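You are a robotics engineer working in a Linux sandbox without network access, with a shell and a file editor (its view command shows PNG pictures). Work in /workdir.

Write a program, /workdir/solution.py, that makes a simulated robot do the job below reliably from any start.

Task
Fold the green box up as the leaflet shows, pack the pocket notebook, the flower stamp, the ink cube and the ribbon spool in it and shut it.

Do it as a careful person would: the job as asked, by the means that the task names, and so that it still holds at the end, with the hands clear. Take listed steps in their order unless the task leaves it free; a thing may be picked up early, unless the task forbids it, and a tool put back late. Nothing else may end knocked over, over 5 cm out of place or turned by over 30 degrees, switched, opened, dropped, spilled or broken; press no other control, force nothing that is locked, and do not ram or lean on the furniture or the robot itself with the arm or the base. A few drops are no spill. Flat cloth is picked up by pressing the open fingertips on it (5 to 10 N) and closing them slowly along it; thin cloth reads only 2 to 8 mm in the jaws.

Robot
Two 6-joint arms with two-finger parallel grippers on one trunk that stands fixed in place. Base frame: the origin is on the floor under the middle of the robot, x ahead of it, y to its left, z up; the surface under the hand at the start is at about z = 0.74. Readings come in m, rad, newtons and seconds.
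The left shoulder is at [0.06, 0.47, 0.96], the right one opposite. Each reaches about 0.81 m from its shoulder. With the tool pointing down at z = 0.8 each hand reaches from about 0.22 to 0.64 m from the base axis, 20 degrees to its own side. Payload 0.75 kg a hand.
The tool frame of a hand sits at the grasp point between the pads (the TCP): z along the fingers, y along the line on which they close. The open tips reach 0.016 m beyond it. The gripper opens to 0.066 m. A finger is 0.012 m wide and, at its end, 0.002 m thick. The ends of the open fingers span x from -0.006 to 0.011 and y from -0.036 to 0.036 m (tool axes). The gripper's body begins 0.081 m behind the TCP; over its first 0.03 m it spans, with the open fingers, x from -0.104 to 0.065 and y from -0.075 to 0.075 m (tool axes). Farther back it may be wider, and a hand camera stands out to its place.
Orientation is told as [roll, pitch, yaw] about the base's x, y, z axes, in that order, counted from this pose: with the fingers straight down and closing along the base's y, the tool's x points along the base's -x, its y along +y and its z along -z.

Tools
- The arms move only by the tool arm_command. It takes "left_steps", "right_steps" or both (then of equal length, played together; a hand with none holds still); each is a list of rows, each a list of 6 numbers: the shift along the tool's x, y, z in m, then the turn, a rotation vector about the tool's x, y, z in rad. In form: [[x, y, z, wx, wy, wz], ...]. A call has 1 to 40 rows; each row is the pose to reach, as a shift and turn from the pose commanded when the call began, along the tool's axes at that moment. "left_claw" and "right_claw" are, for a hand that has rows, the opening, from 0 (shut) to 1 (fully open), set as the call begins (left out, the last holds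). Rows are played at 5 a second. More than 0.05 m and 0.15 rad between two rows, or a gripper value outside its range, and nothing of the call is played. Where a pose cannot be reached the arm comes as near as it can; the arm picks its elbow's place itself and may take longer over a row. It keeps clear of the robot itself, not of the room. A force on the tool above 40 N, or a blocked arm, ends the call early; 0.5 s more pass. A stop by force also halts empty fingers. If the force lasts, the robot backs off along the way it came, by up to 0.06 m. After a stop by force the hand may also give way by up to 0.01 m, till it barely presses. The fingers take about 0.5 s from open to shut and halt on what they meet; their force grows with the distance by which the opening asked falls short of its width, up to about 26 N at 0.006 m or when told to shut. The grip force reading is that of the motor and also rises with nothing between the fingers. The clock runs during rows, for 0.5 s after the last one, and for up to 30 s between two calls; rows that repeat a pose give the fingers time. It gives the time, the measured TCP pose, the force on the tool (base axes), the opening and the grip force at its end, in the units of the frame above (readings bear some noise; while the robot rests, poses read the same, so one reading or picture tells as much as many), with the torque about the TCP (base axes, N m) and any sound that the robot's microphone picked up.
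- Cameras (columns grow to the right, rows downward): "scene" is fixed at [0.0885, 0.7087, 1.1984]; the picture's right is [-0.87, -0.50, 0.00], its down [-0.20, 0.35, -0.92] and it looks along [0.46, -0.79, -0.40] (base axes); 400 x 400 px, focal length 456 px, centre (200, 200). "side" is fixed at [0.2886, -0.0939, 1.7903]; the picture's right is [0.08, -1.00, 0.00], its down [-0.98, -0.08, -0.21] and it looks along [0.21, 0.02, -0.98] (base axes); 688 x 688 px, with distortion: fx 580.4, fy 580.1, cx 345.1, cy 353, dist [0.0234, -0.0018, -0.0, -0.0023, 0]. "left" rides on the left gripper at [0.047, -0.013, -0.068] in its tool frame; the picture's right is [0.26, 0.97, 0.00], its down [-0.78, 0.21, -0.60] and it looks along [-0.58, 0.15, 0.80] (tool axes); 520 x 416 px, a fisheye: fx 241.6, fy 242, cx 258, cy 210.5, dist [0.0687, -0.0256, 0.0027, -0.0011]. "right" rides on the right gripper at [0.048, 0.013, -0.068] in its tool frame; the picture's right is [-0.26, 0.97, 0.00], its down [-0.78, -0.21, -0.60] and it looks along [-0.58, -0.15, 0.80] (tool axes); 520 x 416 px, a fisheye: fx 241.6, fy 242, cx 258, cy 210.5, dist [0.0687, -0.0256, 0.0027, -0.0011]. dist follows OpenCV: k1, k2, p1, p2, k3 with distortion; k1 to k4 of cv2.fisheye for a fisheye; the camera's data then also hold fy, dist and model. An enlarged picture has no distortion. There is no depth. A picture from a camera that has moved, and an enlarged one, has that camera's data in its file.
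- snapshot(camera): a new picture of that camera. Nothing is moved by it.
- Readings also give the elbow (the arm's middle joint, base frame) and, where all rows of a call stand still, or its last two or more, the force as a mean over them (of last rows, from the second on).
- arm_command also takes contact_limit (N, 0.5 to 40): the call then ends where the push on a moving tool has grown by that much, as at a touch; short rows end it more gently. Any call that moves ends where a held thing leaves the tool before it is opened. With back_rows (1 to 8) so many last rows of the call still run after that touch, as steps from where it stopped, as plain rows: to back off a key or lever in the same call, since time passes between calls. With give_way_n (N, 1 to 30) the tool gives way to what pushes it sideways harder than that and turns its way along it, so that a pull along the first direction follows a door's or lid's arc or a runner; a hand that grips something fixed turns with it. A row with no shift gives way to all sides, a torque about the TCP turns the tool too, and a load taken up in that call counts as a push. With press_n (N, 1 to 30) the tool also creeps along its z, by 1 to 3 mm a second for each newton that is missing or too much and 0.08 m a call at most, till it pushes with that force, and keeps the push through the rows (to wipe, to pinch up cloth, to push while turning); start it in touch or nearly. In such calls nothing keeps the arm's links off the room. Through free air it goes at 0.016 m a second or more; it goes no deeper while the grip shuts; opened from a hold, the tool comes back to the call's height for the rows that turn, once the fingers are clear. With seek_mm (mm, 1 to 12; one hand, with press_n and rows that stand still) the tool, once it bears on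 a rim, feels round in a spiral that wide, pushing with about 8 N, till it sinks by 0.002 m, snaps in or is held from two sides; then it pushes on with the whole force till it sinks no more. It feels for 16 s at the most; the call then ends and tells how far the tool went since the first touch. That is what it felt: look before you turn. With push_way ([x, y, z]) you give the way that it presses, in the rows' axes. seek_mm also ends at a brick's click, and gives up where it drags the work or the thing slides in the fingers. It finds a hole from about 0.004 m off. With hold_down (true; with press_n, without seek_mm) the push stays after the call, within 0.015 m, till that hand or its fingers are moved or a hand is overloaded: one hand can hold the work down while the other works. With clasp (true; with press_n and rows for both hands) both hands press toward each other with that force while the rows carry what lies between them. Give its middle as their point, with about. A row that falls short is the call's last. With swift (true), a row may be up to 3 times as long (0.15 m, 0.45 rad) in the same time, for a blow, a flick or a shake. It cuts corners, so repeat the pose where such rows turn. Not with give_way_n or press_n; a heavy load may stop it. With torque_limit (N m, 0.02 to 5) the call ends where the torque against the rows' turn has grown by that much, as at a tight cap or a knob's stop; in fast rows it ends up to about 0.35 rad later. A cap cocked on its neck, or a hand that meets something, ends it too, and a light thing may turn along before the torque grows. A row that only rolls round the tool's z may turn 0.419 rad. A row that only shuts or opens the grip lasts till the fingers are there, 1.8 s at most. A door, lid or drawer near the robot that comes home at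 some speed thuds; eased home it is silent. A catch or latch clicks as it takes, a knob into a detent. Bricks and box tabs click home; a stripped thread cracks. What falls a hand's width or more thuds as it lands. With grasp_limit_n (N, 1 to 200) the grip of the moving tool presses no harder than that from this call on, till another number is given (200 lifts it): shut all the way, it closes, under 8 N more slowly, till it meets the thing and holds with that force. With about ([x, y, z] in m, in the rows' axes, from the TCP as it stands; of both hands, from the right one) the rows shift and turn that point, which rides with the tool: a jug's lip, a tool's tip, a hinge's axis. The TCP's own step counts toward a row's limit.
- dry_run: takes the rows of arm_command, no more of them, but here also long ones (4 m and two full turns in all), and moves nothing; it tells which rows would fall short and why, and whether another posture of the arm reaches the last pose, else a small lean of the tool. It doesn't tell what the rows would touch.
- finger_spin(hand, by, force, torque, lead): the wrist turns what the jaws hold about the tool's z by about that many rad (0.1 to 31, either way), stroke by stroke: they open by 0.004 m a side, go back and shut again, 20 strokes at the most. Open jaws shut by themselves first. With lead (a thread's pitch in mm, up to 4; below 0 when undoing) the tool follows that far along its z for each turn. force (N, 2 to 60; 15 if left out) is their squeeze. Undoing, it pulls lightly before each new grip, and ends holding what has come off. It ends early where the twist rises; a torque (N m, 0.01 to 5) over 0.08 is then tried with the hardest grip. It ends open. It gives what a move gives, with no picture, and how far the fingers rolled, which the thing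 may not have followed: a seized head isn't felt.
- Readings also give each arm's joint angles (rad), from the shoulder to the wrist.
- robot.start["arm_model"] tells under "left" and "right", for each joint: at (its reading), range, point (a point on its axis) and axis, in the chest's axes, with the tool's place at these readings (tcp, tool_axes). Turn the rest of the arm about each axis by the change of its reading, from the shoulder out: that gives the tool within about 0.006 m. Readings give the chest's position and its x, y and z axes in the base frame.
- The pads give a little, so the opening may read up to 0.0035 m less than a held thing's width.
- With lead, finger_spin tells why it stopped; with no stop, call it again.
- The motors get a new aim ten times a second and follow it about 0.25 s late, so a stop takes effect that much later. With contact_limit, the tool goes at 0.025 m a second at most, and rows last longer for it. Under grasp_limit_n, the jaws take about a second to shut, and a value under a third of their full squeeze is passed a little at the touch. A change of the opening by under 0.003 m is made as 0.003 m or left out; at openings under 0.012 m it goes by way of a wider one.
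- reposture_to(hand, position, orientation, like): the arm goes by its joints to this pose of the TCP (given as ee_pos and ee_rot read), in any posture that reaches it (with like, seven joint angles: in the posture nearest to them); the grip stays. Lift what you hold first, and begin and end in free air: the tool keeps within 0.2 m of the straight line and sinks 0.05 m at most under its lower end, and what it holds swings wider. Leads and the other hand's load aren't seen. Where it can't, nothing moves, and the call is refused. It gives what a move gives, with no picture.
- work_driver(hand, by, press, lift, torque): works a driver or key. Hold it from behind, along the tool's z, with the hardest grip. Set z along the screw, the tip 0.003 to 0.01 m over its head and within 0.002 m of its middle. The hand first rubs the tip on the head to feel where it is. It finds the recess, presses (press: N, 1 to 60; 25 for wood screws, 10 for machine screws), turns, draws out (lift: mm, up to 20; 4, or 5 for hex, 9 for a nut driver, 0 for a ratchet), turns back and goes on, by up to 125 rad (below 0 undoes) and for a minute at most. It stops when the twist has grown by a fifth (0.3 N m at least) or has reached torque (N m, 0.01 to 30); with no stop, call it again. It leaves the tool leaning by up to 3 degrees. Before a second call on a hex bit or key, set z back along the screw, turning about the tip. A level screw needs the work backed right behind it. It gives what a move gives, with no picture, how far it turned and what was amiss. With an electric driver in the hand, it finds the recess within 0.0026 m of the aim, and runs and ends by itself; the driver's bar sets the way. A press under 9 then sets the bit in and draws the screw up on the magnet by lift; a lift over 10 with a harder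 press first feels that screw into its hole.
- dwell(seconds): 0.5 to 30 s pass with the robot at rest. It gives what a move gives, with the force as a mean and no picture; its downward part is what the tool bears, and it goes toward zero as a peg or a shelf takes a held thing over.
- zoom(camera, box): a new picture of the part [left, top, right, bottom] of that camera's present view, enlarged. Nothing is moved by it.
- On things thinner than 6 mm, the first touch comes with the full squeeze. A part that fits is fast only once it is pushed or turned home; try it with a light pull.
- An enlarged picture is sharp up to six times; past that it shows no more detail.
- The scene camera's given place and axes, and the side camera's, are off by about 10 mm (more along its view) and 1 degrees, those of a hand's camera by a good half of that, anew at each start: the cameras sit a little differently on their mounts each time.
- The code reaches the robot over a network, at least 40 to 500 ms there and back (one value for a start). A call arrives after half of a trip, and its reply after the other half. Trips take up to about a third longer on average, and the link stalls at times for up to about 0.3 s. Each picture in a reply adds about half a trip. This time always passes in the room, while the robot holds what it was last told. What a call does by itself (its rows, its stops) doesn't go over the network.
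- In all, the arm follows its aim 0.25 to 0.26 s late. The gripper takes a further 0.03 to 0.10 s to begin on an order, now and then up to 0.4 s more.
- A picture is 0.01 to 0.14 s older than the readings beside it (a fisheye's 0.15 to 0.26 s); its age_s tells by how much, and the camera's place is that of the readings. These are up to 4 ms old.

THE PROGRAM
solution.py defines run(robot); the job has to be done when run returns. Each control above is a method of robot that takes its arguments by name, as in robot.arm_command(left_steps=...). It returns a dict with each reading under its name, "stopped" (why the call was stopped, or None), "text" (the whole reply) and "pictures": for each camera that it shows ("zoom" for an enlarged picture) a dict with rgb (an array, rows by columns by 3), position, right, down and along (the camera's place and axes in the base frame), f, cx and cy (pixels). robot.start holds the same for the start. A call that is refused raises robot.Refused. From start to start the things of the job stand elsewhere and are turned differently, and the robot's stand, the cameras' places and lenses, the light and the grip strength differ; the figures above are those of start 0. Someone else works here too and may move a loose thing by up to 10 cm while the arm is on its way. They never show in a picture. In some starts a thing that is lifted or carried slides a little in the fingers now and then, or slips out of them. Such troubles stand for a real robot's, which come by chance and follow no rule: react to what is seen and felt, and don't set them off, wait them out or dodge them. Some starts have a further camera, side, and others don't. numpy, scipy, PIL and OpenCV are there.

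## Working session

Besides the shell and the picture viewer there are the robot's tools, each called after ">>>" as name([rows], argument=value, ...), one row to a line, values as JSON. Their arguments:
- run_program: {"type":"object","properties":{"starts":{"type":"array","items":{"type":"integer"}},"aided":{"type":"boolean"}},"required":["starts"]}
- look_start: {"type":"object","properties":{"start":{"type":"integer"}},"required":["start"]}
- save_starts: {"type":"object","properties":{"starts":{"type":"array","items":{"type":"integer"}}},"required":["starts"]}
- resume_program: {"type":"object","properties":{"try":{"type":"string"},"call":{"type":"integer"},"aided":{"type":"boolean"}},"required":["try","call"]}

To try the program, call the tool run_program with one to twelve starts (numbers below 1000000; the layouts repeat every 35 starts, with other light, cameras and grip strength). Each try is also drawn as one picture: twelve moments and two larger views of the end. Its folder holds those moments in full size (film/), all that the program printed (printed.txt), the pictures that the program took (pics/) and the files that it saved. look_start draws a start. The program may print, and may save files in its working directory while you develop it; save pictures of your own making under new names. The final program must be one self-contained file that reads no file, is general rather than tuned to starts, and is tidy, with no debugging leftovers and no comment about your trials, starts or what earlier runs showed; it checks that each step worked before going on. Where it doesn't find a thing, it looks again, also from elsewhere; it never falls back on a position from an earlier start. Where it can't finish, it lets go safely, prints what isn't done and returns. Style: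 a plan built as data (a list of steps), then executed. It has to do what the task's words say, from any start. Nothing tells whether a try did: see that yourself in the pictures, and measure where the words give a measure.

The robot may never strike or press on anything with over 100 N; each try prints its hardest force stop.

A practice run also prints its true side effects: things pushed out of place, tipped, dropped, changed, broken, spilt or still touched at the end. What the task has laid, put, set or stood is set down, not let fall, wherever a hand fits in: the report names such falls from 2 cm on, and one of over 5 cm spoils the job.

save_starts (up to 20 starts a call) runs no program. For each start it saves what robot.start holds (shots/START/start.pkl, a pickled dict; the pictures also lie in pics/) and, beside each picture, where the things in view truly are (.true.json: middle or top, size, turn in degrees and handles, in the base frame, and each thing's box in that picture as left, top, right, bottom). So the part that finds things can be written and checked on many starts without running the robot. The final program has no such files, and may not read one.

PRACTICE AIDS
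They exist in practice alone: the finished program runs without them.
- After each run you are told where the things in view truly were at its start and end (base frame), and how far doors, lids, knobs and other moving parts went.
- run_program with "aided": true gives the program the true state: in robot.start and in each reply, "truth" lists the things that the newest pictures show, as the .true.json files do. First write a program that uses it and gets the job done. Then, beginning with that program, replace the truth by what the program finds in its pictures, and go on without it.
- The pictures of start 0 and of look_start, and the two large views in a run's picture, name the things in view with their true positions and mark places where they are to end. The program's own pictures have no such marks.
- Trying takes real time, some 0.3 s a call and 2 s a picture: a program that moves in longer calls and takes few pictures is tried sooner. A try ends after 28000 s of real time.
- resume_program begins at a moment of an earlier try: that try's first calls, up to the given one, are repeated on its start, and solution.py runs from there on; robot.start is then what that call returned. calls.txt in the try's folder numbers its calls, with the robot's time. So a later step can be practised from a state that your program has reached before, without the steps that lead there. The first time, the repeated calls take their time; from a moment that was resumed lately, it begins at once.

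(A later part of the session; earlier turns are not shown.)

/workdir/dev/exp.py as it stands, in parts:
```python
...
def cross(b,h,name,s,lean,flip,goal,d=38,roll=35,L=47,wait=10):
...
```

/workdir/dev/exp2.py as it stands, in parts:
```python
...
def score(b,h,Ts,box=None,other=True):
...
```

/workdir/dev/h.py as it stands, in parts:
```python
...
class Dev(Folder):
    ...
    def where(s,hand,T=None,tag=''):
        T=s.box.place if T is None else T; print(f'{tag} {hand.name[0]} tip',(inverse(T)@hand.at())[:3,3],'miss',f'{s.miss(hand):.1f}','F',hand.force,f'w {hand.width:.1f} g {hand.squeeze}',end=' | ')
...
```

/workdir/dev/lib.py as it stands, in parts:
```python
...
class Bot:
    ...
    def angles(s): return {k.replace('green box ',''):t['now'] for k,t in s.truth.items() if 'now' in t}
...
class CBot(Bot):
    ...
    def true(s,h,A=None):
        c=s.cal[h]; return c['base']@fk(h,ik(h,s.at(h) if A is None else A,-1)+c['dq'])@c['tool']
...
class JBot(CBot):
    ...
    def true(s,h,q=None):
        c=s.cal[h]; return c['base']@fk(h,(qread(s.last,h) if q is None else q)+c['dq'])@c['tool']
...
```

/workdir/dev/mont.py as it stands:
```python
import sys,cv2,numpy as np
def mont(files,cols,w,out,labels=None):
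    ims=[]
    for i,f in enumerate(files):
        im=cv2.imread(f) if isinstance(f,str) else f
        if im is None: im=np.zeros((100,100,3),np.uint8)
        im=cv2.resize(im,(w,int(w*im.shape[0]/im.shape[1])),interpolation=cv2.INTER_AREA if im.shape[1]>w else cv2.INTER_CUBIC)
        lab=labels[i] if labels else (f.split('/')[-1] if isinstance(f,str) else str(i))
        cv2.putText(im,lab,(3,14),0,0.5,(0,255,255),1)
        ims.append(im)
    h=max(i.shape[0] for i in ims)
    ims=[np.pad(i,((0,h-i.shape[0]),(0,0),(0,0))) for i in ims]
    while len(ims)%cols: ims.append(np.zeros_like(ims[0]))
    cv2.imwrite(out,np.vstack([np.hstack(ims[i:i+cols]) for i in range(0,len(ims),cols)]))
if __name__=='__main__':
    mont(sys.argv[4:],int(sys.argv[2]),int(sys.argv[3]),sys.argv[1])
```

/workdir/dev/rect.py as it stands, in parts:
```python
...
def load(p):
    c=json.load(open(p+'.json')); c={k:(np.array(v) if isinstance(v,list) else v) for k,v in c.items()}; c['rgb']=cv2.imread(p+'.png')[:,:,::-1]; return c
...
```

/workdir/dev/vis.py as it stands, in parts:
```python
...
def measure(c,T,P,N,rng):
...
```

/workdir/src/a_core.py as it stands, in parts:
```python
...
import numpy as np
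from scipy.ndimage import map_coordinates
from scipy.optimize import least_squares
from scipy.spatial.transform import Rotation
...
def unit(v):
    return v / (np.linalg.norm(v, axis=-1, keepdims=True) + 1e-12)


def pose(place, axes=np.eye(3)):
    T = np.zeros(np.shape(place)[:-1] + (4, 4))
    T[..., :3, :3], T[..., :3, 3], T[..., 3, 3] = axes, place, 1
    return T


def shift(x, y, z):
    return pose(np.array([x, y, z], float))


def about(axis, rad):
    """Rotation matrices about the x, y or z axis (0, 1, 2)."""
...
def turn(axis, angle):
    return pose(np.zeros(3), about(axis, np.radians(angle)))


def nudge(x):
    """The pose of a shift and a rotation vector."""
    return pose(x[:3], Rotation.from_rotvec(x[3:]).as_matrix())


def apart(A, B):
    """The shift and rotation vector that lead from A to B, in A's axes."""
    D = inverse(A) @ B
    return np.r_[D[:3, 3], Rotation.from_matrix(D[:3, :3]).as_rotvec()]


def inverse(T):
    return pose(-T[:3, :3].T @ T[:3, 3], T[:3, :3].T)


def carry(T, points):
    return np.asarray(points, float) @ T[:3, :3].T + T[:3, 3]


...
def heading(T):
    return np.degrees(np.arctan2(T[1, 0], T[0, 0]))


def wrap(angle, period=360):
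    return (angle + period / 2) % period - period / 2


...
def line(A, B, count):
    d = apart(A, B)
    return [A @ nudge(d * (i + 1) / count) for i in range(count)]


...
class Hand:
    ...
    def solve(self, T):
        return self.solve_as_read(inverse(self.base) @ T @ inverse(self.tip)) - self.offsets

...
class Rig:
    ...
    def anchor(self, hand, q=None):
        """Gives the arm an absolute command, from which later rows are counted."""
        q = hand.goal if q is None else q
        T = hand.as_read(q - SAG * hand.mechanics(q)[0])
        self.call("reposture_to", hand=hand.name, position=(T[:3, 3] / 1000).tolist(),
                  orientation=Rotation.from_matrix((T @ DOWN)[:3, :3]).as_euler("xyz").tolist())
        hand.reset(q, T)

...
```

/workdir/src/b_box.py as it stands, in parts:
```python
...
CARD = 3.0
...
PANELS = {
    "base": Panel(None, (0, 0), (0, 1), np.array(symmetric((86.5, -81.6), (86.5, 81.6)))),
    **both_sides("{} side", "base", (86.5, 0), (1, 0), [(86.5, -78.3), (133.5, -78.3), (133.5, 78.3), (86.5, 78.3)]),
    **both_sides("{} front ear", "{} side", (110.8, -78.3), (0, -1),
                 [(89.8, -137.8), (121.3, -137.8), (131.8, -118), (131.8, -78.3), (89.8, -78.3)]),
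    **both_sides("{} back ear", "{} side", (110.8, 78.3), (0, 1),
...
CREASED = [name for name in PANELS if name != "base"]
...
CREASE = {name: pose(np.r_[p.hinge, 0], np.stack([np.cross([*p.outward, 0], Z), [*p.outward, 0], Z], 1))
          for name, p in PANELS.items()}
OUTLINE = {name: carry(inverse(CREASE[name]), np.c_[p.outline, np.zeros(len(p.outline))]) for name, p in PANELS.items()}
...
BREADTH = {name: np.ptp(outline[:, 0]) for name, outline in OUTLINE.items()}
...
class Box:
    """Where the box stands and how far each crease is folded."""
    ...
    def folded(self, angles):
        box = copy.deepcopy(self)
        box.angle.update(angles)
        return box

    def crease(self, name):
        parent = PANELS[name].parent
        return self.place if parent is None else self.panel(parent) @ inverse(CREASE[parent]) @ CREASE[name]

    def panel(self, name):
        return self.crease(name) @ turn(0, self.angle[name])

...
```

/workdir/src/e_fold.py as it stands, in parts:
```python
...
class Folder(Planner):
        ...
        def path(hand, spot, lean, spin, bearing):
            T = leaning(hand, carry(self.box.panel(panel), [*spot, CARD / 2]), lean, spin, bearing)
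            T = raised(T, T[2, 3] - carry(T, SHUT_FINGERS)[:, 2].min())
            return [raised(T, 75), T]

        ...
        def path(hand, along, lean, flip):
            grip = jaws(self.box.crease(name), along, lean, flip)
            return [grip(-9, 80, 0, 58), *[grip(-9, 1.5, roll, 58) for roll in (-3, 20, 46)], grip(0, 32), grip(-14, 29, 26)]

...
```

View /workdir/dev/m.png

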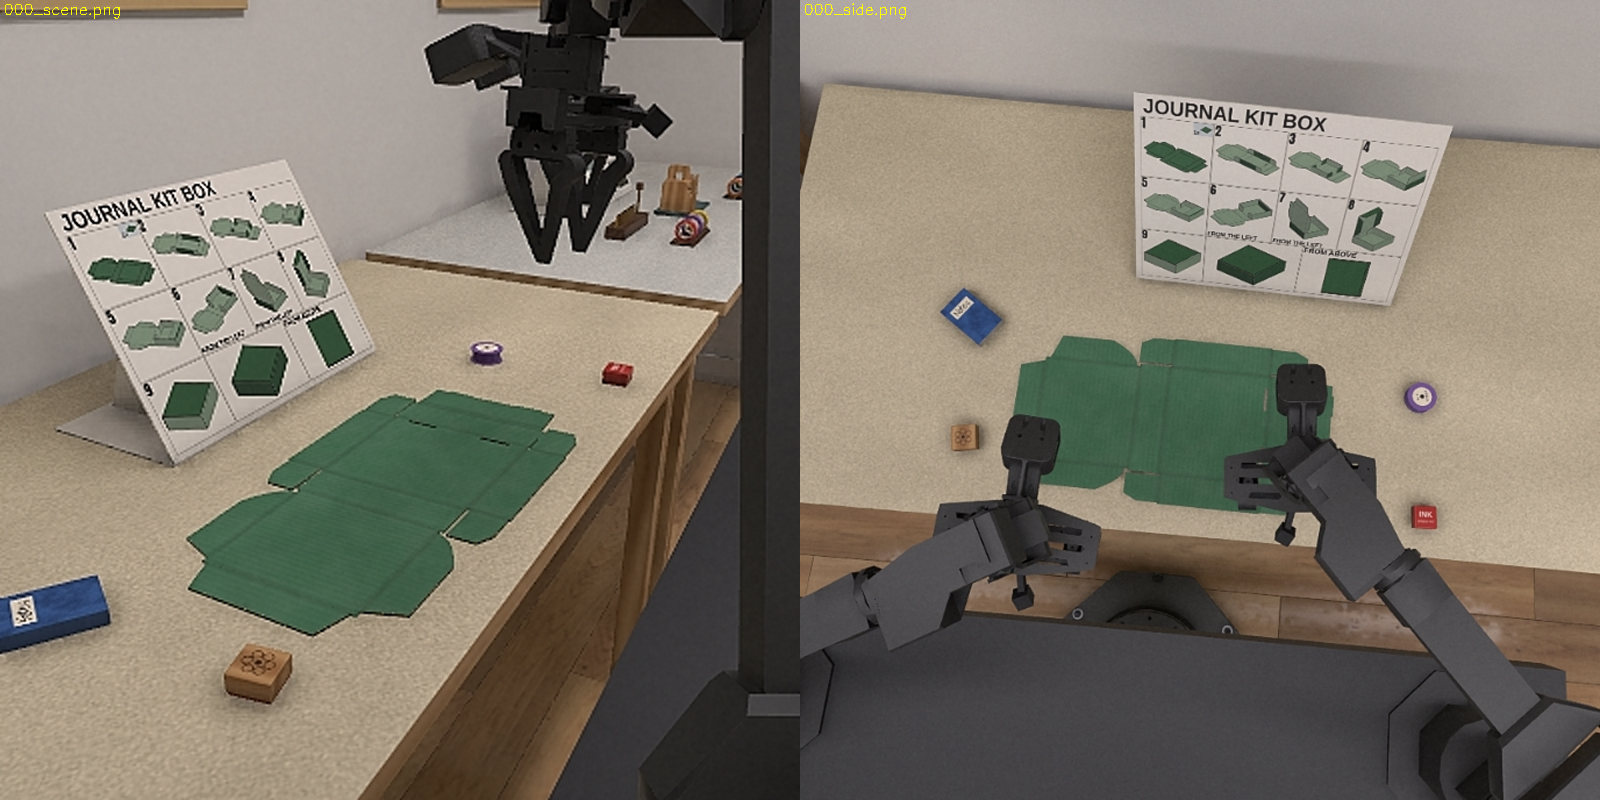

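```bash
cd /workdir; cat > src/c_see.py <<'E'


# ---------------------------------------------------------------- pictures

TABLE = 740.0
Edges = namedtuple("Edges", "owner points normals targets sigmas")


def camera_pose(picture):
    axes = np.stack([picture[name] for name in ("right", "down", "along")], 1)
    return pose(1000 * np.array(picture["position"]), Rotation.from_matrix(axes).as_matrix())


def blurred(image, sigma):
    return cv2.GaussianBlur(image.astype(np.float32), (0, 0), sigma)


def disc(radius):
    return cv2.getStructuringElement(cv2.MORPH_ELLIPSE, (2 * radius + 1, 2 * radius + 1))


def table_colour(picture):
    """The colour of the table round the largest green patch, as gains that average 1."""
    rgb = blurred(picture["rgb"], 1) + 6
    green = (rgb[..., 1] > 1.2 * rgb[..., 0]) & (rgb[..., 1] > 1.08 * rgb[..., 2])
    count, labels, stats, _ = cv2.connectedComponentsWithStats(green.astype(np.uint8))
    if count < 2 or stats[1:, 4].max() < 300:
        return None
    patch = (labels == 1 + stats[1:, 4].argmax()).astype(np.uint8)
    ring = rgb[cv2.dilate(patch, disc(14)) > cv2.dilate(patch, disc(4))]
    ring = ring[ring[:, 1] > 1.25 * np.median(rgb[patch > 0, 1])]
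    return np.median(ring / ring.mean(1, keepdims=True), 0) if len(ring) > 50 else None


class View:
    """A picture, balanced so that the table is grey, and the place of its camera."""

    def __init__(self, picture, place, white):
        self.place, self.model, self.dist = place, picture.get("model"), picture.get("dist")
        self.focal = np.array([picture["f"], picture.get("fy", picture["f"])])
        self.centre = np.array([picture["cx"], picture["cy"]]) - 0.5
        self.rgb = picture["rgb"] / np.float32(white)
        red, green, blue = np.moveaxis(self.rgb, -1, 0)
        self.green = green - red - 3 * np.maximum(blue - 1.1 * green, 0)
        light = blurred(green, 0.8)
        share = blurred(self.green, 0.8) / (light + 8)
        card = share > 0.17
        dark = ~card & (light < (0.95 * np.percentile(light[card], 70) if card.sum() > 200 else 0))
        robot = cv2.morphologyEx((dark & (share > -0.06)).astype(np.uint8), cv2.MORPH_OPEN, disc(3))
        self.known = 1 - cv2.dilate(robot, disc(2)).astype(np.float32)
        self.card = np.clip((share - 0.16) / 0.1, -1, 1) * self.known

    def project(self, points):
        x, y, z = np.moveaxis(carry(inverse(self.place), points), -1, 0)
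        if self.model == "fisheye":
            off = np.hypot(x, y) + 1e-9
            angle = np.minimum(np.arctan2(off, z), 1.5)
            scale = angle * np.polyval([*self.dist[::-1], 1], angle ** 2) / off
            x, y = x * scale, y * scale
        else:
            x, y = x / np.maximum(z, 1e-3), y / np.maximum(z, 1e-3)
            if self.dist is not None:
                k1, k2, p1, p2, k3 = self.dist
                r2 = np.minimum(x * x + y * y, 2)
                scale = np.polyval([k3, k2, k1, 1], r2)
                x, y = (x * scale + 2 * p1 * x * y + p2 * (r2 + 2 * x * x),
                        y * scale + 2 * p2 * x * y + p1 * (r2 + 2 * y * y))
        return np.stack([x, y], -1) * self.focal + self.centre

    def sample(self, image, points):
        """The image's values where the points show; 0 for those out of the picture."""
        u, v = np.moveaxis(self.project(points), -1, 0)
        return map_coordinates(image, [v, u], order=1)

    def pixel(self, points):
        """The size of a pixel at the points."""
        return np.linalg.norm(points - self.place[:3, 3], axis=-1) / self.focal[0]


def grid(xs, ys, z):
    return np.stack(np.broadcast_arrays(xs[:, None], ys, z), -1).astype(float)


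def search(views, points, weights, around, reach, swing, step=5.0, swing_step=3.0):
    """The pose on the table, near around, at which the weighted points show greenest, and its score."""
    cells = np.ceil(np.array(reach) / step).astype(int)
    rim = int(np.linalg.norm(points[:, :2], axis=1).max() / step) + 2
    xs, ys = (around[i, 3] + step * np.arange(-cells[i] - rim, cells[i] + rim + 1) for i in (0, 1))
    heights, layer = np.unique(np.round(points[:, 2] / step), return_inverse=True)
    maps = [sum(view.sample(view.card, grid(xs, ys, around[2, 3] + step * height)) for view in views)
            for height in heights]
    best = -np.inf, None
    for yaw in heading(around) + np.arange(-swing, swing + 0.01, swing_step):
        corners = np.round(carry(turn(2, yaw), points)[:, :2] / step).astype(int) + rim
        scores = sum(weight * maps[k][i:i + 2 * cells[0] + 1, j:j + 2 * cells[1] + 1]
                     for (i, j), k, weight in zip(corners, layer, weights))
        i, j = np.unravel_index(scores.argmax(), scores.shape)
        if scores[i, j] > best[0]:
            best = scores[i, j], shift(xs[rim + i], ys[rim + j], around[2, 3]) @ turn(2, yaw)
    return best[1], best[0] / np.abs(weights).sum()


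# ---------------------------------------------------------------- seeing the box

def sides(outline):
    return list(zip(outline, np.roll(outline, -1, 0)))


def bounding_planes(name):
    """Normals, offsets and whether it is green, for each face of a panel. The cut edges are brown."""
    hull = cv2.convexHull(OUTLINE[name][:, :2].astype(np.float32))[:, 0]
    faces = [(0, 0, side, CARD / 2, 1) for side in (-1, 1)]
    for a, b in sides(hull):
        normal = unit(np.array([b[1] - a[1], a[0] - b[0]]))
        middle = carry(CREASE[name], [*(a + b) / 2, 0])
        joined = [n for n in CREASED if name in (n, PANELS[n].parent) and abs(carry(inverse(CREASE[n]), middle)[1]) < 0.1
                  and np.hypot(*(b - a)) < 1.4 * BREADTH[n] + 12]
        faces.append((*normal, 0, normal @ a, bool(joined)))
    return np.array(faces, np.float32)


def rim_points(name, gap=5):
    """Points along the outline of both faces of a panel, and the outline's direction there."""
    found = [(a + unit(b - a) * along + side * Z * CARD / 2, unit(b - a))
             for a, b in sides(OUTLINE[name]) for side in (-1, 1)
             for along in np.arange(3, np.linalg.norm(b - a) - 2.5, gap)]
    return np.moveaxis(np.array(found), 1, 0)


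def face_points(name, gap=13):
    low, high = OUTLINE[name].min(0), OUTLINE[name].max(0)
    points = grid(*[np.linspace(low[i] + 2, high[i] - 2, int((high[i] - low[i]) / gap) + 2) for i in (0, 1)], 0)
    points = points.reshape(-1, 3)
    return points[(points @ FACES[name][:, :3].T < FACES[name][:, 3]).all(1)]


FACES = {name: bounding_planes(name) for name in PANELS}
RIMS = {name: rim_points(name) for name in PANELS}
SPOTS = {name: face_points(name) for name in PANELS}
CARRIED = {name: [name] for name in PANELS}
for _name in reversed(CREASED):
    CARRIED[PANELS[_name].parent] += CARRIED[_name]


def cast(box, eye, points, names=PANELS):
    """For the rays from eye through the points: how far on each meets the box (1 at its point), and if on green."""
    rays = (points - eye).reshape(-1, 3).astype(np.float32)
    depth, green = np.full(len(rays), np.inf, np.float32), np.zeros(len(rays), np.float32)
    for name in names:
        T, faces = box.panel(name), FACES[name]
        normals = (faces[:, :3] @ T[:3, :3].T).astype(np.float32)
        slope = normals @ rays.T + np.float32(1e-9)
        reach = (faces[:, 3] - normals @ (eye - T[:3, 3])).astype(np.float32)[:, None] / slope
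        entries = np.where(slope < 0, reach, 0)
        entry = entries.max(0)
        hit = np.flatnonzero((entry > 0) & (entry < np.minimum(depth, np.where(slope > 0, reach, np.inf).min(0))))
        depth[hit], green[hit] = entry[hit], faces[entries[:, hit].argmax(0), 4]
    return depth.reshape(points.shape[:-1]), green.reshape(points.shape[:-1])


def match(view, image, known, points, normals, expected, step, least):
    """Finds where, along its normal, the image runs like expected(spots) near each point."""
    stride = step * view.pixel(points)
    spots = points[:, None] + np.arange(-14, 15)[:, None] * (stride[:, None] * normals)[:, None]
    pattern = gaussian_filter1d(expected(spots[:, 5:-5]), 1.6, axis=1, mode="nearest")[:, 3:-3]
    pattern = pattern - pattern.mean(1, keepdims=True)
    seen = sliding_window_view(view.sample(blurred(image, max(1.5 * step - 0.5, 0.3)), spots), 13, 1)
    clear = sliding_window_view(view.sample(known, spots), 13, 1).min(-1) > 0.5
    seen = seen - seen.mean(-1, keepdims=True)
    power, overlap = (pattern ** 2).sum(1)[:, None] + 1e-3, (seen * pattern[:, None]).sum(-1)
    likeness = overlap / np.sqrt(power * ((seen ** 2).sum(-1) + 1e-3))
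    peaks = ((overlap >= np.maximum(np.roll(overlap, 1, 1), np.roll(overlap, -1, 1))) & clear & (likeness > 0.75)
             & (overlap > least * power))[:, 1:-1]
    best = 1 + (peaks * (overlap * likeness ** 2)[:, 1:-1] / (1 + (np.arange(-7, 8) / 7) ** 2)).argmax(1)
    before, at, after = (likeness[np.arange(len(points)), best + k] for k in (-1, 0, 1))
    offset = best - 8 + np.clip((after - before) / np.maximum(4 * at - 2 * before - 2 * after, 1e-4), -1, 1)
    good = peaks.any(1) & (power[:, 0] > 0.25)
    return good, points + (offset * stride)[:, None] * normals, stride


def box_edges(view, box, step):
    """Measures in a view those edges of the box at which green should end."""
    eye = view.place[:3, 3]
    owner = np.concatenate([[name] * RIMS[name].shape[1] for name in PANELS])
    points = np.concatenate([carry(box.panel(name), RIMS[name][0]) for name in PANELS])
    along = np.concatenate([RIMS[name][1] @ box.panel(name)[:3, :3].T for name in PANELS])
    normals = np.cross(unit(points - eye), along)
    keep = (np.linalg.norm(normals, axis=1) > 0.35) & (view.sample(view.known, points) > 0)
    owner, points, normals = owner[keep], points[keep], unit(normals[keep])
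    depth, green = cast(box, eye, points[:, None] + np.array([-0.05, 0.05])[:, None] * normals[:, None])
    keep = (green[:, 0] != green[:, 1]) & (np.abs(depth.min(1) - 1) * np.linalg.norm(points - eye, axis=1) < 1.5)
    owner, points, normals = owner[keep], points[keep], normals[keep]
    if not len(points):
        return Edges(owner, points, normals, points, np.zeros(0)), 0
    good, targets, stride = match(view, view.green, view.known, points, normals,
                                  lambda spots: cast(box, eye, spots)[1], step, 6)
    return Edges(owner[good], points[good], normals[good], targets[good], stride[good] + 0.15), len(points)


def camera_slopes(view, edges):
    """How each edge's miss grows with a nudge of the camera."""
    R = view.place[:3, :3]
    return -np.c_[edges.normals @ R, np.cross(edges.points - view.place[:3, 3], edges.normals) @ R]


def misses(edges):
    return ((edges.points - edges.targets) * edges.normals).sum(1)


def robust_step(slopes, miss, sigmas, moved, spreads):
    """The change that best removes the misses, held back by the spreads; also its information and the weights."""
    slopes, miss, change = slopes / sigmas[:, None], miss / sigmas, np.zeros(len(spreads))
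    for tolerance in (8, 5, 3, 2, 1.4, 1, 1):
        weights = 1 / (1 + ((miss + slopes @ change) / tolerance) ** 2) ** 2
        information = slopes.T @ (slopes * weights[:, None]) / 3
        change = -np.linalg.solve(information + np.diag(spreads ** -2.0),
                                  slopes.T @ (weights * miss) / 3 + moved / spreads ** 2)
    return change, information, weights


def place_camera(view, measure, steps, spreads):
    """Moves a view's camera till the edges that measure(step) finds fit; returns their information and number."""
    given = view.place
    for step in steps:
        edges = measure(step)
        change, information, weights = robust_step(camera_slopes(view, edges), misses(edges), edges.sigmas,
                                                   apart(given, view.place), np.repeat(spreads, 3))
        view.place = view.place @ nudge(change)
    return information, weights.sum()


def place_on_blank(view, blank, reach, swing):
    """Corrects a view's camera by the flat blank."""
    seen, _ = search([view], *blank_pattern(), blank.place, (reach, reach), swing)
    view.place = blank.place @ inverse(seen) @ view.place
    return place_camera(view, lambda step: box_edges(view, blank, step)[0], (4, 4, 3, 2, 1.2, 0.7, 0.7), (40, 0.1))


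def blank_pattern(gap=14):
    """Points on and round the flat blank: 1 for green, -1 for not."""
    points = grid(np.arange(-161, 162, gap), np.arange(-210, 350, gap), CARD / 2).reshape(-1, 3)
    return points, 2 * cast(Box(np.eye(4)), 1e5 * Z, points)[1] - 1


def find_place(views, box, reach, swing):
    points = np.concatenate([carry(inverse(box.place) @ box.panel(name), SPOTS[name]) for name in PANELS])
    box.place, _ = search(views, points, np.ones(len(points)), box.place, (reach, reach), swing, 4.0, 2.0)


def find_angle(views, box, name, angles, prior=0.0):
    """Sets a crease to the one of the angles that explains the green in the views best."""
    boxes = [box.folded({name: angle}) for angle in angles]
    corners = np.concatenate([carry(other.panel(n), OUTLINE[n]) for other in boxes for n in CARRIED[name]])
    middle, scores = corners.mean(0), -prior * (np.asarray(angles) - box.angle[name]) ** 2
    for view in views:
        eye = view.place[:3, 3]
        if (middle - eye) @ view.place[:3, 2] < 40:
            continue
        flat = (corners - eye) * (np.linalg.norm(middle - eye) / ((corners - eye) @ unit(middle - eye)))[:, None]
        axes = np.linalg.svd(flat - flat.mean(0), full_matrices=False)[2]
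        local = flat @ axes.T
        gap = max(1.3, np.sqrt(np.ptp(local[:, 0]) * np.ptp(local[:, 1]) / 9000))
        points = grid(*[np.arange(local[:, i].min() - 3, local[:, i].max() + 3, gap) for i in (0, 1)], local[0, 2])
        points = points.reshape(-1, 3)
        points = (points + gap * np.random.default_rng(0).uniform(-0.5, 0.5, points.shape) * [1, 1, 0]) @ axes + eye
        card = view.sample(view.card, points)
        points, card = points[card != 0], card[card != 0]
        behind, green = cast(box, eye, points, [n for n in PANELS if n not in CARRIED[name]])
        for i, other in enumerate(boxes):
            depth, own = cast(other, eye, points, CARRIED[name])
            scores[i] += gap ** 2 * (np.where(depth < behind, own, green) @ card)
    box.angle[name] = float(angles[scores.argmax()])


def fit_box(views, box, spreads, steps=(2, 1.2, 0.7, 0.7)):
    """Fits place and angles to the edges; returns the share of the edges that fit and the doubt in each angle."""
    prior = np.r_[15, 15, 5, [spreads.get(name, 1.5) for name in CREASED], ([0.4] * 3 + [0.001] * 3) * len(views)]
    moved, own, views = np.zeros(len(prior)), 3 + len(CREASED), [copy.copy(view) for view in views]
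    for step in steps:
        found, counts = zip(*[box_edges(view, box, step) for view in views])
        edges = Edges(*map(np.concatenate, zip(*found)))
        turning = [np.cross(T[:3, axis], edges.points - T[:3, 3]) * np.isin(edges.owner, CARRIED[name])[:, None]
                   for T, axis, name in [(box.place, 2, "base")] + [(box.crease(n), 0, n) for n in CREASED]]
        slopes = np.c_[edges.normals[:, :2], np.radians((np.array(turning) * edges.normals).sum(-1)).T,
                       block_diag(*[camera_slopes(view, part) for view, part in zip(views, found)])]
        change, information, weights = robust_step(slopes, misses(edges), edges.sigmas, moved, prior)
        moved += change
        box.place = shift(*change[:2], 0) @ box.place @ turn(2, change[2])
        box.angle.update({name: box.angle[name] + d for name, d in zip(CREASED, change[3:own])})
        for view, d in zip(views, change[own:].reshape(-1, 6)):
            view.place = view.place @ nudge(d)
    doubt = np.sqrt(np.diag(np.linalg.inv(information + np.diag(prior ** -2.0))))
    return weights.sum() / max(sum(counts), 30), dict(zip(["x", "y", "yaw", *CREASED], doubt))
E
python3 - <<'E'
import re
p='/workdir/src/a_core.py'; s=open(p).read()
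s=s.replace("from scipy.ndimage import map_coordinates\n","from numpy.lib.stride_tricks import sliding_window_view\nfrom scipy.linalg import block_diag\nfrom scipy.ndimage import gaussian_filter1d, map_coordinates\n")
open(p,'w').write(s)
E
cat > dev/v.py <<'E'
import pickle,sys,os,time,json,glob
for _f in ('a_core.py','b_box.py','c_see.py'): exec(compile(open('/workdir/src/'+_f).read(),_f,'exec'))
sys.path.insert(0,'/workdir/dev')
from mont import mont
np.set_printoptions(precision=1,suppress=True,linewidth=200)
def short(n): return n if n=='lid' else ''.join(w[0] for w in n.split())
def shot(s):
    st=pickle.load(open(f'/workdir/shots/{s}/start.pkl','rb')); ts={}
    for c in st['pictures']: ts.update({t['name']:t for t in json.load(open(f'/workdir/shots/{s}/pics/000_{c}.true.json'))['things']})
    return st,ts
def true_place(ts):
    A=[];W=[]; b=Box(np.eye(4))
    for n in PANELS:
        t=ts.get('green box '+n if n!='base' else 'green box')
        if t and 'ear' not in n and 'wing' not in n: A.append(b.crease(n)[:2,3]); W.append(t.get('pivot',t['centre'])[:2])
    A=np.array(A); W=np.array(W)*1e3; a=A-A.mean(0); w=W-W.mean(0); yaw=np.arctan2((a[:,0]*w[:,1]-a[:,1]*w[:,0]).sum(),(a*w).sum())
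    return pose(np.r_[W.mean(0)-about(2,yaw)[:2,:2]@A.mean(0),741.4],about(2,yaw))
def load_pic(f):
    p=json.load(open(f[:-4]+'.json')); p={k:np.array(v) if isinstance(v,list) else v for k,v in p.items()}; p['rgb']=cv2.imread(f)[:,:,::-1].copy(); return p
def draw(view,box,step=0.7,k=1,extra=None):
    im=np.ascontiguousarray(np.clip(view.rgb*1.3,0,255).astype(np.uint8)[:,:,::-1]); im[view.known==0]//=2; im=cv2.resize(im,None,fx=k,fy=k,interpolation=cv2.INTER_CUBIC)
    def dots(P,c,r=1):
        for u,v in (view.project(P)+.5)*k-.5:
            if abs(u)<5e3 and abs(v)<5e3: cv2.circle(im,(int(round(u)),int(round(v))),r,c,-1)
    if box is not None:
        P=np.concatenate([carry(box.panel(n),RIMS[n][0]) for n in PANELS]); d,_=cast(box,view.place[:3,3],P); dots(P[d>0.995],(255,0,255),0)
        e,_=box_edges(view,box,step); ok=np.abs(misses(e))<e.sigmas; dots(e.targets[ok],(0,255,255)); dots(e.targets[~ok],(0,0,255))
    if extra is not None: dots(extra,(255,128,0),2)
    return im
E
cat > dev/t1.py <<'E'
from v import *
for n in PANELS: print(short(n),FACES[n][2:,4].astype(int),end='; ')
print(sum(r.shape[1] for r in RIMS.values()),sum(len(s) for s in SPOTS.values()))
ims=[]
for s in map(int,sys.argv[1:]):
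    st,ts=shot(s); B=true_place(ts); t=time.time(); o=f'{s}:'
    for c in ('side','scene','left','right'):
        p=st['pictures'][c]; w=table_colour(p)
        if w is None: o+=f' {c} none'; continue
        v=View(p,camera_pose(p),w); P,sc=search([v],*blank_pattern(),shift(400,0,741.5),(200,350),180,10,6)
        o+=f' | {c} {sc:.2f} {(P-B)[:2,3].round()} {wrap(heading(P)-heading(B)):.0f}'
        H,n=place_on_blank(v,Box(B),70,9); d=apart(camera_pose(p),v.place); o+=f' n{n:.0f} {np.linalg.norm(d[:3]):.0f}mm {np.degrees(np.linalg.norm(d[3:])):.1f}'
        ims.append(draw(v,Box(B)))
    print(o,f'{time.time()-t:.1f}s')
mont(ims[:12],4,480,'/workdir/dev/m.png')
E
cd dev; python3 t1.py 0 14 34
```

```text
b [1 1 1 1]; rs [1 0 1 1]; ls [1 0 1 1]; rfe [0 0 0 1 0]; lfe [1 0 0 0 0]; rbe [1 0 0 0 0]; lbe [0 0 0 1 0]; fw [0 1 0 1]; wt [0 1 0 1]; iw [0 0 1 0 0 0]; bw [0 1 0 1]; lid [1 1 1 1]; rlw [0 0 0 0 0 0 0 1]; llw [0 0 0 0 0 0 0 1]; lf [0 0 0 1]; 2132 1030
0: | side 0.67 [3. 9.] 1 n206 16mm 0.7 | scene 0.90 [23. 29.] 1 n248 22mm 1.0 | left 0.58 [ -7. -31.] 7 n201 15mm 5.3 | right 0.69 [-7. -1.] -5 n196 5mm 4.6 3.4s
14: | side 0.89 [ 8. -1.] -0 n212 5mm 0.4 | scene 0.79 [-22. -11.] -0 n71 111mm 5.3 | left 0.53 [ 18. -21.] -0 n103 22mm 2.9 | right 0.38 [   8. -131.] 162 n119 10mm 5.2 3.1s
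34: | side 0.75 [-1.  1.] -0 n202 6mm 0.6 | scene 0.88 [ 9. -9.] -0 n210 12mm 1.4 | left 0.47 [29.  1.] -0 n69 97mm 11.2 | right 0.63 [-11.  -9.] -0 n165 8mm 2.0 3.2s
```

View /workdir/dev/m.png

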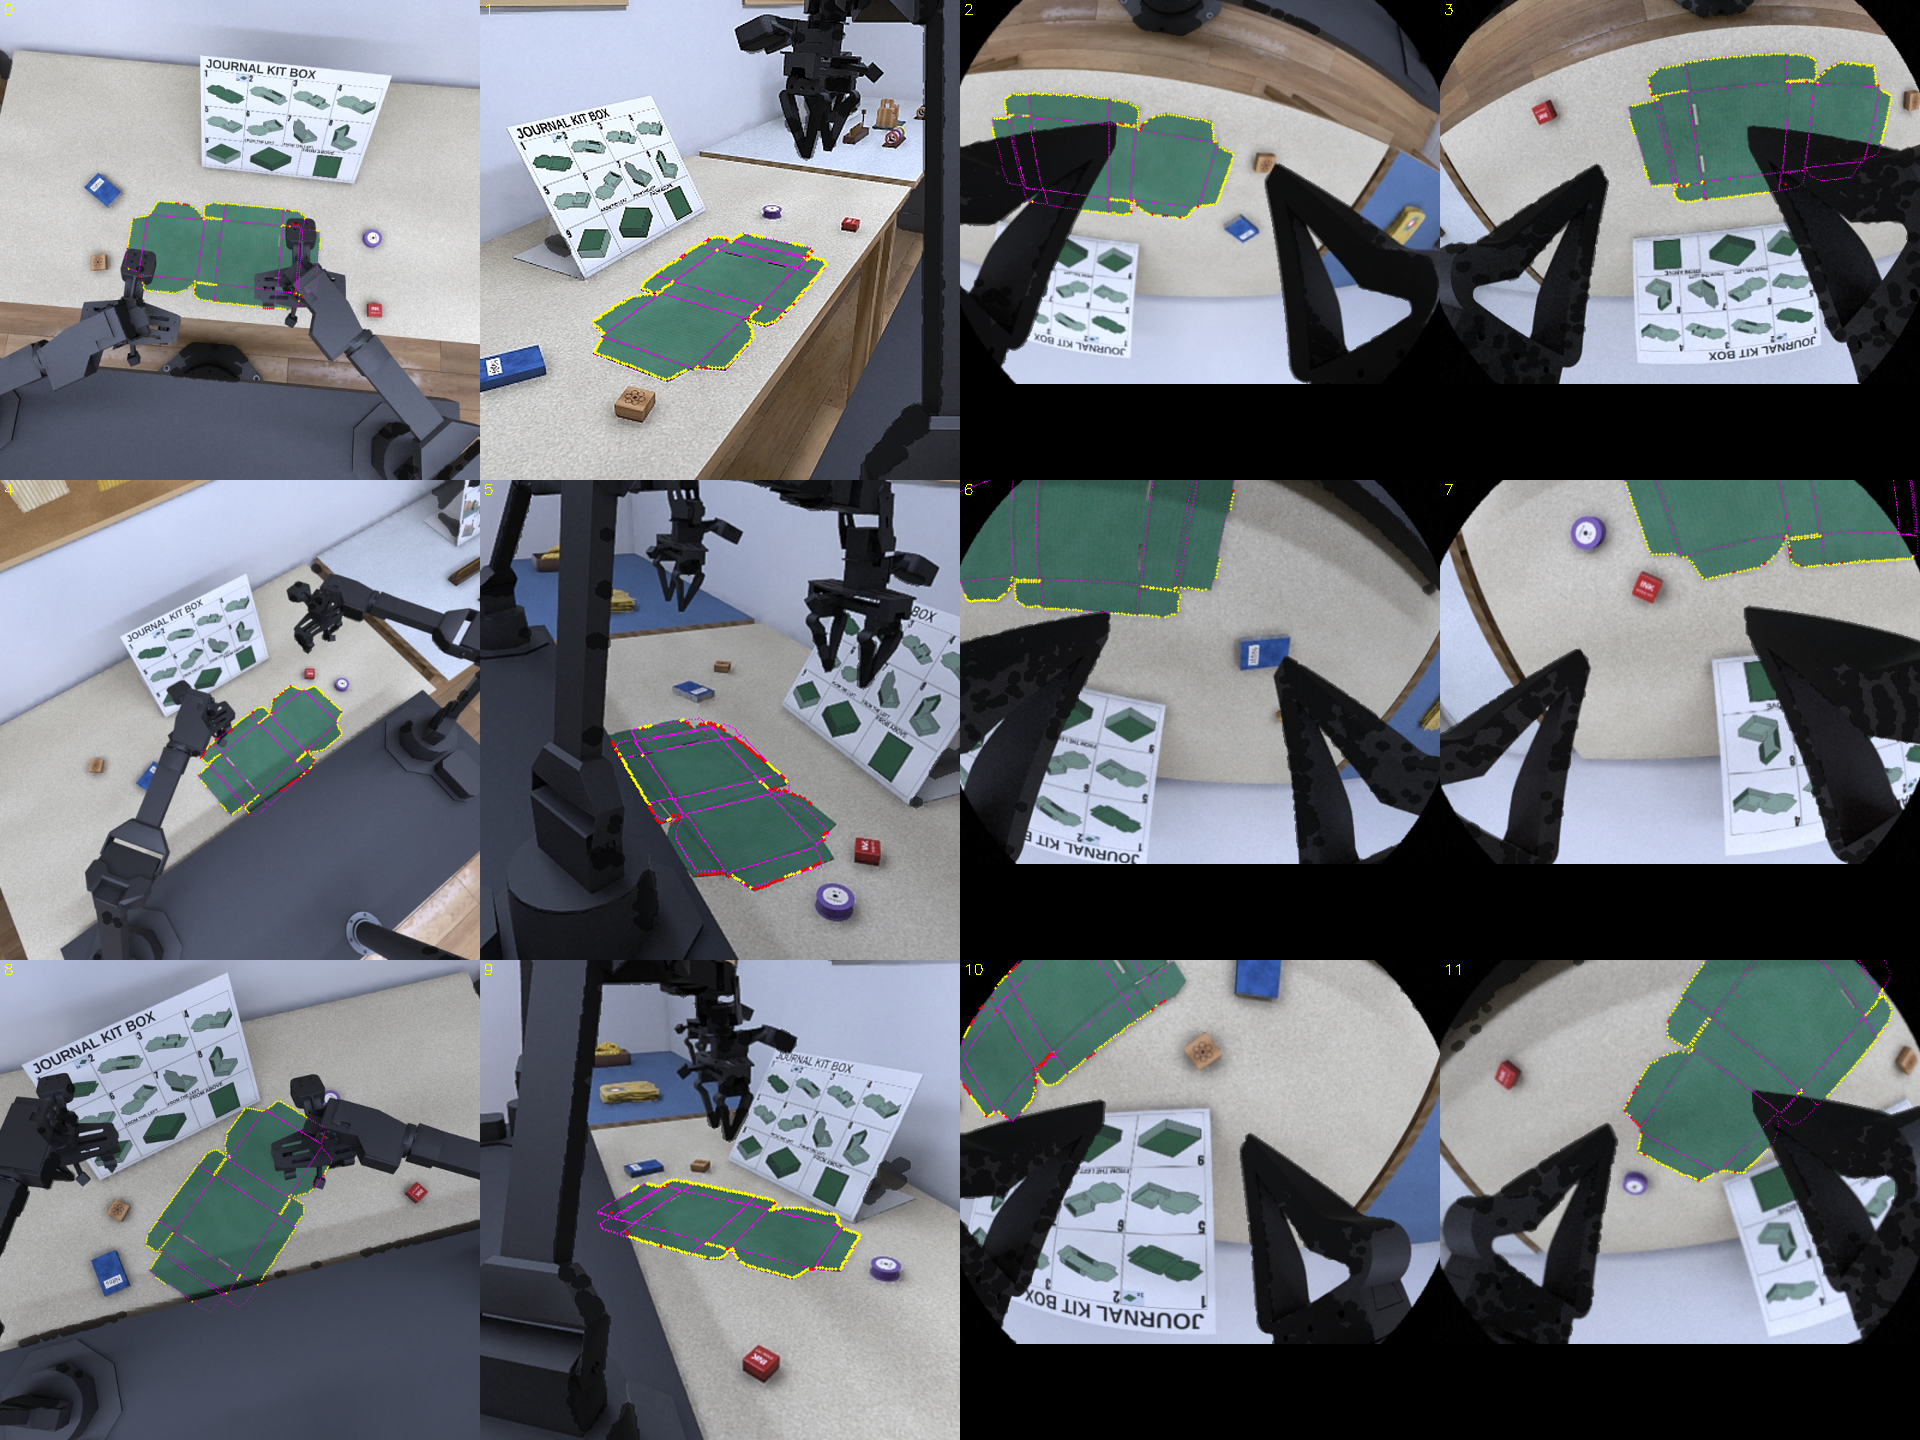

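```bash
cd /workdir; python3 - <<'E'
p='/workdir/src/c_see.py'; s=open(p).read()
s=s.replace("""        robot = cv2.morphologyEx((dark & (share > -0.06)).astype(np.uint8), cv2.MORPH_OPEN, disc(3))
""","""        dark &= blurred(red - green, 0.8) < 0.08 * light + 4
        robot = cv2.morphologyEx(dark.astype(np.uint8), cv2.MORPH_OPEN, disc(3))
""")
s=s.replace("(4, 4, 3, 2, 1.2, 0.7, 0.7), (40, 0.1))","(4, 3, 2, 1.2, 0.7, 0.7), (15, 0.05))")
s=s.replace("""def place_camera(view, measure, steps, spreads):
    \"\"\"Moves a view's camera till the edges that measure(step) finds fit; returns their information and number.\"\"\"
    given = view.place
""","""def place_camera(view, given, measure, steps, spreads):
    \"\"\"Moves a view's camera till the edges that measure(step) finds fit; returns their information and number.\"\"\"
""")
s=s.replace("""    view.place = blank.place @ inverse(seen) @ view.place
    return place_camera(view, lambda""","""    given, view.place = view.place, blank.place @ inverse(seen) @ view.place
    return place_camera(view, given, lambda""")
open(p,'w').write(s)
E
cd dev; sed -i 's/^for n in PANELS: print.*//; s/^print(sum.*//' t1.py; python3 t1.py $(seq 0 34)
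```

```text
0: | side 0.70 [3. 9.] 1 n189 7mm 0.5 | scene 0.90 [23. 29.] 1 n232 19mm 1.1 | left 0.59 [-17. -31.] 1 n197 15mm 5.2 | right 0.68 [-7. -1.] -5 n189 5mm 4.5 3.2s
1: | side 0.57 [12.  1.] -1 n150 3mm 0.5 | scene 0.83 [-8. 11.] -1 n210 2mm 0.7 | left 0.74 [12. 21.] 5 n204 17mm 3.0 | right 0.72 [-28.   1.] -1 n192 15mm 4.9 3.2s
2: | side 0.63 [6. 1.] -3 n187 9mm 0.4 | scene 0.88 [ 6. -9.] -3 n223 14mm 0.9 | left 0.59 [16.  1.] 3 n179 8mm 2.2 | right 0.78 [-24.  11.] 3 n216 7mm 4.7 3.1s
3: | side 0.74 [ 8. -8.] 0 n222 10mm 0.5 | scene 0.87 [-2. 62.] 0 n211 6mm 0.7 | left 0.63 [ -2. -18.] 0 n157 12mm 3.0 | right 0.74 [ -2. -18.] 6 n202 8mm 6.1 3.1s
4: | side 0.69 [4. 2.] 1 n163 4mm 0.2 | scene 0.85 [ 4. 12.] 1 n174 23mm 0.5 | left 0.81 [14. 12.] 1 n220 11mm 2.2 | right 0.67 [-6.  2.] 1 n181 7mm 2.7 3.1s
5: | side 0.61 [-10. -12.] -0 n162 4mm 0.6 | scene 0.86 [  0. -22.] -0 n244 7mm 1.3 | left 0.73 [ 0. 18.] -0 n200 5mm 2.5 | right 0.66 [  0. -22.] 6 n214 17mm 4.6 3.2s
6: | side 0.82 [-3.  4.] -1 n228 14mm 1.0 | scene 0.91 [-13.  24.] -1 n192 23mm 0.3 | left 0.77 [-13.   4.] -7 n208 9mm 8.9 | right 0.54 [ 7. -6.] -1 n110 7mm 1.5 3.3s
7: | side 0.63 [-12.   7.] -2 n176 6mm 0.3 | scene 0.89 [-32.  17.] -2 n245 10mm 1.4 | left 0.71 [18. 17.] 4 n200 3mm 4.0 | right 0.59 [ -2. -43.] -2 n167 10mm 3.0 3.1s
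8: | side 0.70 [ 4. 15.] -2 n169 6mm 0.9 | scene 0.84 [-6. 25.] -2 n231 33mm 0.5 | left 0.66 [-6.  5.] -2 n170 10mm 2.7 | right 0.47 [34.  5.] -8 n119 5mm 3.4 3.1s
9: | side 0.66 [-3. -8.] 2 n171 8mm 0.4 | scene 0.85 [-3. 32.] 2 n233 20mm 0.3 | left 0.66 [-3. 22.] -4 n194 7mm 2.7 | right 0.72 [17.  2.] -4 n176 6mm 3.5 3.1s
10: | side 0.70 [14. -6.] -2 n208 16mm 0.2 | scene 0.89 [ 4. 14.] -2 n231 33mm 1.2 | left 0.67 [ 4. 24.] -2 n180 10mm 1.6 | right 0.69 [-36.  24.] 4 n170 11mm 5.8 3.4s
11: | side 0.64 [9. 6.] -2 n186 11mm 0.3 | scene 0.87 [-11.   6.] -2 n236 12mm 0.4 | left 0.81 [ 9. 26.] -2 n223 5mm 2.6 | right 0.58 [-11. 116.] -176 n159 6mm 1.8 3.2s
12: | side 0.60 [-4.  4.] 2 n150 13mm 0.8 | scene 0.76 [  6. -46.] -4 n162 10mm 0.8 | left 0.54 [-4. 14.] 2 n153 9mm 4.7 | right 0.56 [ 6. 14.] -4 n145 5mm 2.3 3.1s
13: | side 0.70 [-13.  19.] 2 n199 8mm 1.2 | scene 0.82 [  7. -11.] 2 n227 21mm 0.2 | left 0.70 [-13.   9.] 2 n148 3mm 3.2 | right 0.55 [-13. -31.] 2 n114 12mm 3.3 3.0s
14: | side 0.75 [ 8. -1.] -0 n181 5mm 0.4 | scene 0.72 [-22. -11.] -0 n176 7mm 1.6 | left 0.56 [ 18. -31.] -0 n105 19mm 3.2 | right 0.39 [  28. -121.] 168 n117 11mm 5.0 3.0s
15: | side 0.75 [-1. -3.] 3 n213 6mm 0.5 | scene 0.87 [-21. -13.] 3 n154 6mm 0.8 | left 0.76 [19. 37.] -3 n224 7mm 3.7 | right 0.55 [-11.  -3.] -3 n179 8mm 2.2 3.1s
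16: | side 0.73 [-2.  8.] 0 n181 6mm 0.6 | scene 0.89 [-22.   8.] 0 n201 10mm 1.3 | left 0.76 [-2. -2.] 6 n230 3mm 3.1 | right 0.56 [18.  8.] -6 n84 8mm 7.0 3.1s
17: | side 0.67 [4. 1.] -0 n186 12mm 0.1 | scene 0.88 [24. 21.] -0 n246 16mm 0.9 | left 0.69 [24. 11.] -0 n188 9mm 3.5 | right 0.77 [4. 1.] -6 n210 1mm 2.2 3.3s
18: | side 0.71 [-6.  3.] 0 n212 21mm 0.7 | scene 0.91 [ 4. 13.] 0 n212 20mm 0.7 | left 0.67 [14. -7.] 0 n195 5mm 2.6 | right 0.73 [-16.  13.] 0 n170 7mm 4.1 3.1s
19: | side 0.52 [4. 4.] -2 n98 4mm 0.2 | scene 0.69 [-6. 44.] -2 n153 9mm 0.8 | left 0.57 [ 4. 14.] 4 n142 12mm 3.8 | right 0.34 [ 4. -6.] -2 n105 4mm 1.7 3.1s
20: | side 0.74 [-2.  5.] -3 n222 12mm 0.5 | scene 0.89 [-12.  15.] -3 n245 9mm 0.4 | left 0.65 [-2. 25.] 3 n204 9mm 4.0 | right 0.69 [-2. -5.] -3 n179 8mm 1.1 3.2s
21: | side 0.70 [16. 10.] -1 n195 10mm 0.6 | scene 0.83 [-24. -20.] -1 n242 20mm 1.2 | left 0.71 [-4. 30.] -1 n168 9mm 2.5 | right 0.66 [-4. 10.] -1 n154 8mm 1.5 3.1s
22: | side 0.73 [-7. 13.] 1 n192 9mm 0.5 | scene 0.75 [ 3. 33.] -5 n187 7mm 1.8 | left 0.49 [-17.  13.] -5 n95 6mm 2.2 | right 0.38 [-7. -7.] 1 n92 4mm 1.6 3.0s
23: | side 0.77 [10.  8.] 2 n219 14mm 1.0 | scene 0.89 [ 10. -12.] 2 n236 7mm 0.9 | left 0.75 [-10. -12.] 2 n222 12mm 2.4 | right 0.62 [10. -2.] -4 n176 5mm 2.7 3.1s
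24: | side 0.60 [16.  0.] -4 n167 10mm 0.4 | scene 0.78 [26. 30.] -4 n180 5mm 1.0 | left 0.43 [-34.  20.] -4 n107 7mm 3.8 | right 0.66 [6. 0.] -4 n152 8mm 3.6 3.1s
25: | side 0.67 [-1. -2.] 1 n190 16mm 0.5 | scene 0.87 [ -1. -52.] 1 n218 28mm 1.0 | left 0.74 [ 9. -2.] 1 n218 5mm 2.1 | right 0.53 [19. -2.] 1 n134 8mm 3.3 3.1s
26: | side 0.71 [ -5. -14.] 1 n226 11mm 0.7 | scene 0.85 [-15.  26.] 1 n252 9mm 0.9 | left 0.65 [45.  6.] 7 n149 16mm 2.9 | right 0.63 [25. 16.] 1 n162 8mm 3.2 3.1s
27: | side 0.68 [18.  5.] 1 n219 11mm 0.4 | scene 0.91 [  8. -15.] 1 n237 17mm 1.0 | left 0.80 [18. 15.] 1 n198 6mm 2.5 | right 0.67 [18. 15.] 1 n171 15mm 2.8 3.2s
28: | side 0.62 [-3.  0.] -3 n163 10mm 0.7 | scene 0.85 [ 27. -40.] 3 n247 10mm 0.9 | left 0.72 [-33.   0.] -3 n218 15mm 3.2 | right 0.76 [ 37. -10.] -3 n204 12mm 5.7 3.2s
29: | side 0.59 [4. 2.] -3 n166 7mm 0.3 | scene 0.76 [ 14. -78.] -3 n196 15mm 1.1 | left 0.65 [  4. -38.] -3 n156 7mm 3.7 | right 0.60 [-26.  22.] -9 n149 17mm 7.2 3.0s
30: | side 0.66 [10.  6.] -0 n179 4mm 0.3 | scene 0.73 [-10.  46.] -0 n188 13mm 1.0 | left 0.64 [ -0. -14.] -6 n164 12mm 7.4 | right 0.58 [-0. -4.] -6 n145 12mm 3.9 3.1s
31: | side 0.77 [ 9. 10.] -2 n212 9mm 0.8 | scene 0.89 [-1. 20.] -2 n232 18mm 0.8 | left 0.69 [-21.  40.] -2 n213 15mm 4.0 | right 0.68 [19. 30.] -8 n165 10mm 5.5 3.1s
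32: | side 0.84 [10.  6.] -1 n234 15mm 1.1 | scene 0.85 [-0.  6.] -1 n228 32mm 1.1 | left 0.72 [20. 16.] -1 n216 9mm 3.7 | right 0.55 [10.  6.] -1 n141 6mm 1.6 3.1s
33: | side 0.78 [-16.  -6.] -1 n230 7mm 0.5 | scene 0.87 [ -6. -26.] -1 n208 7mm 0.8 | left 0.71 [-16.  -6.] -1 n216 8mm 3.4 | right 0.74 [-6. 14.] -1 n200 7mm 2.5 3.1s
34: | side 0.69 [9. 1.] -6 n198 5mm 0.6 | scene 0.81 [ 9. -9.] -0 n214 9mm 1.4 | left 0.46 [29.  1.] -0 n100 15mm 3.2 | right 0.60 [-11.  -9.] -0 n158 7mm 1.8 3.1s
```

```bash
cd /workdir/dev; cat > t2.py <<'E'
from v import *
st,ts=shot(34); B=true_place(ts); ims=[]
F=shift(645,175,740)@turn(2,14)@shift(-96.5,0,0)
for c in ('side','scene','left','right'):
    p=st['pictures'][c]; v=View(p,camera_pose(p),table_colour(p)); place_on_blank(v,Box(B),70,9)
    up,y=np.meshgrid(np.arange(360,-20,-1.),np.arange(240,-240,-1.),indexing='ij'); P=carry(F,np.stack([up*sin(35),y,up*cos(35)],-1))
    im=np.stack([v.sample(v.rgb[...,i],P) for i in (2,1,0)],-1).clip(0,255).astype(np.uint8).copy()
    for k in range(-200,201,100): cv2.line(im,(240-k,0),(240-k,380),(0,0,255),1)
    for k in range(0,301,100): cv2.line(im,(0,360-k),(480,360-k),(0,0,255),1)
    ims.append(im)
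mont(ims,2,720,'m.png')
E
python3 t2.py
```

```text
(no output)
```

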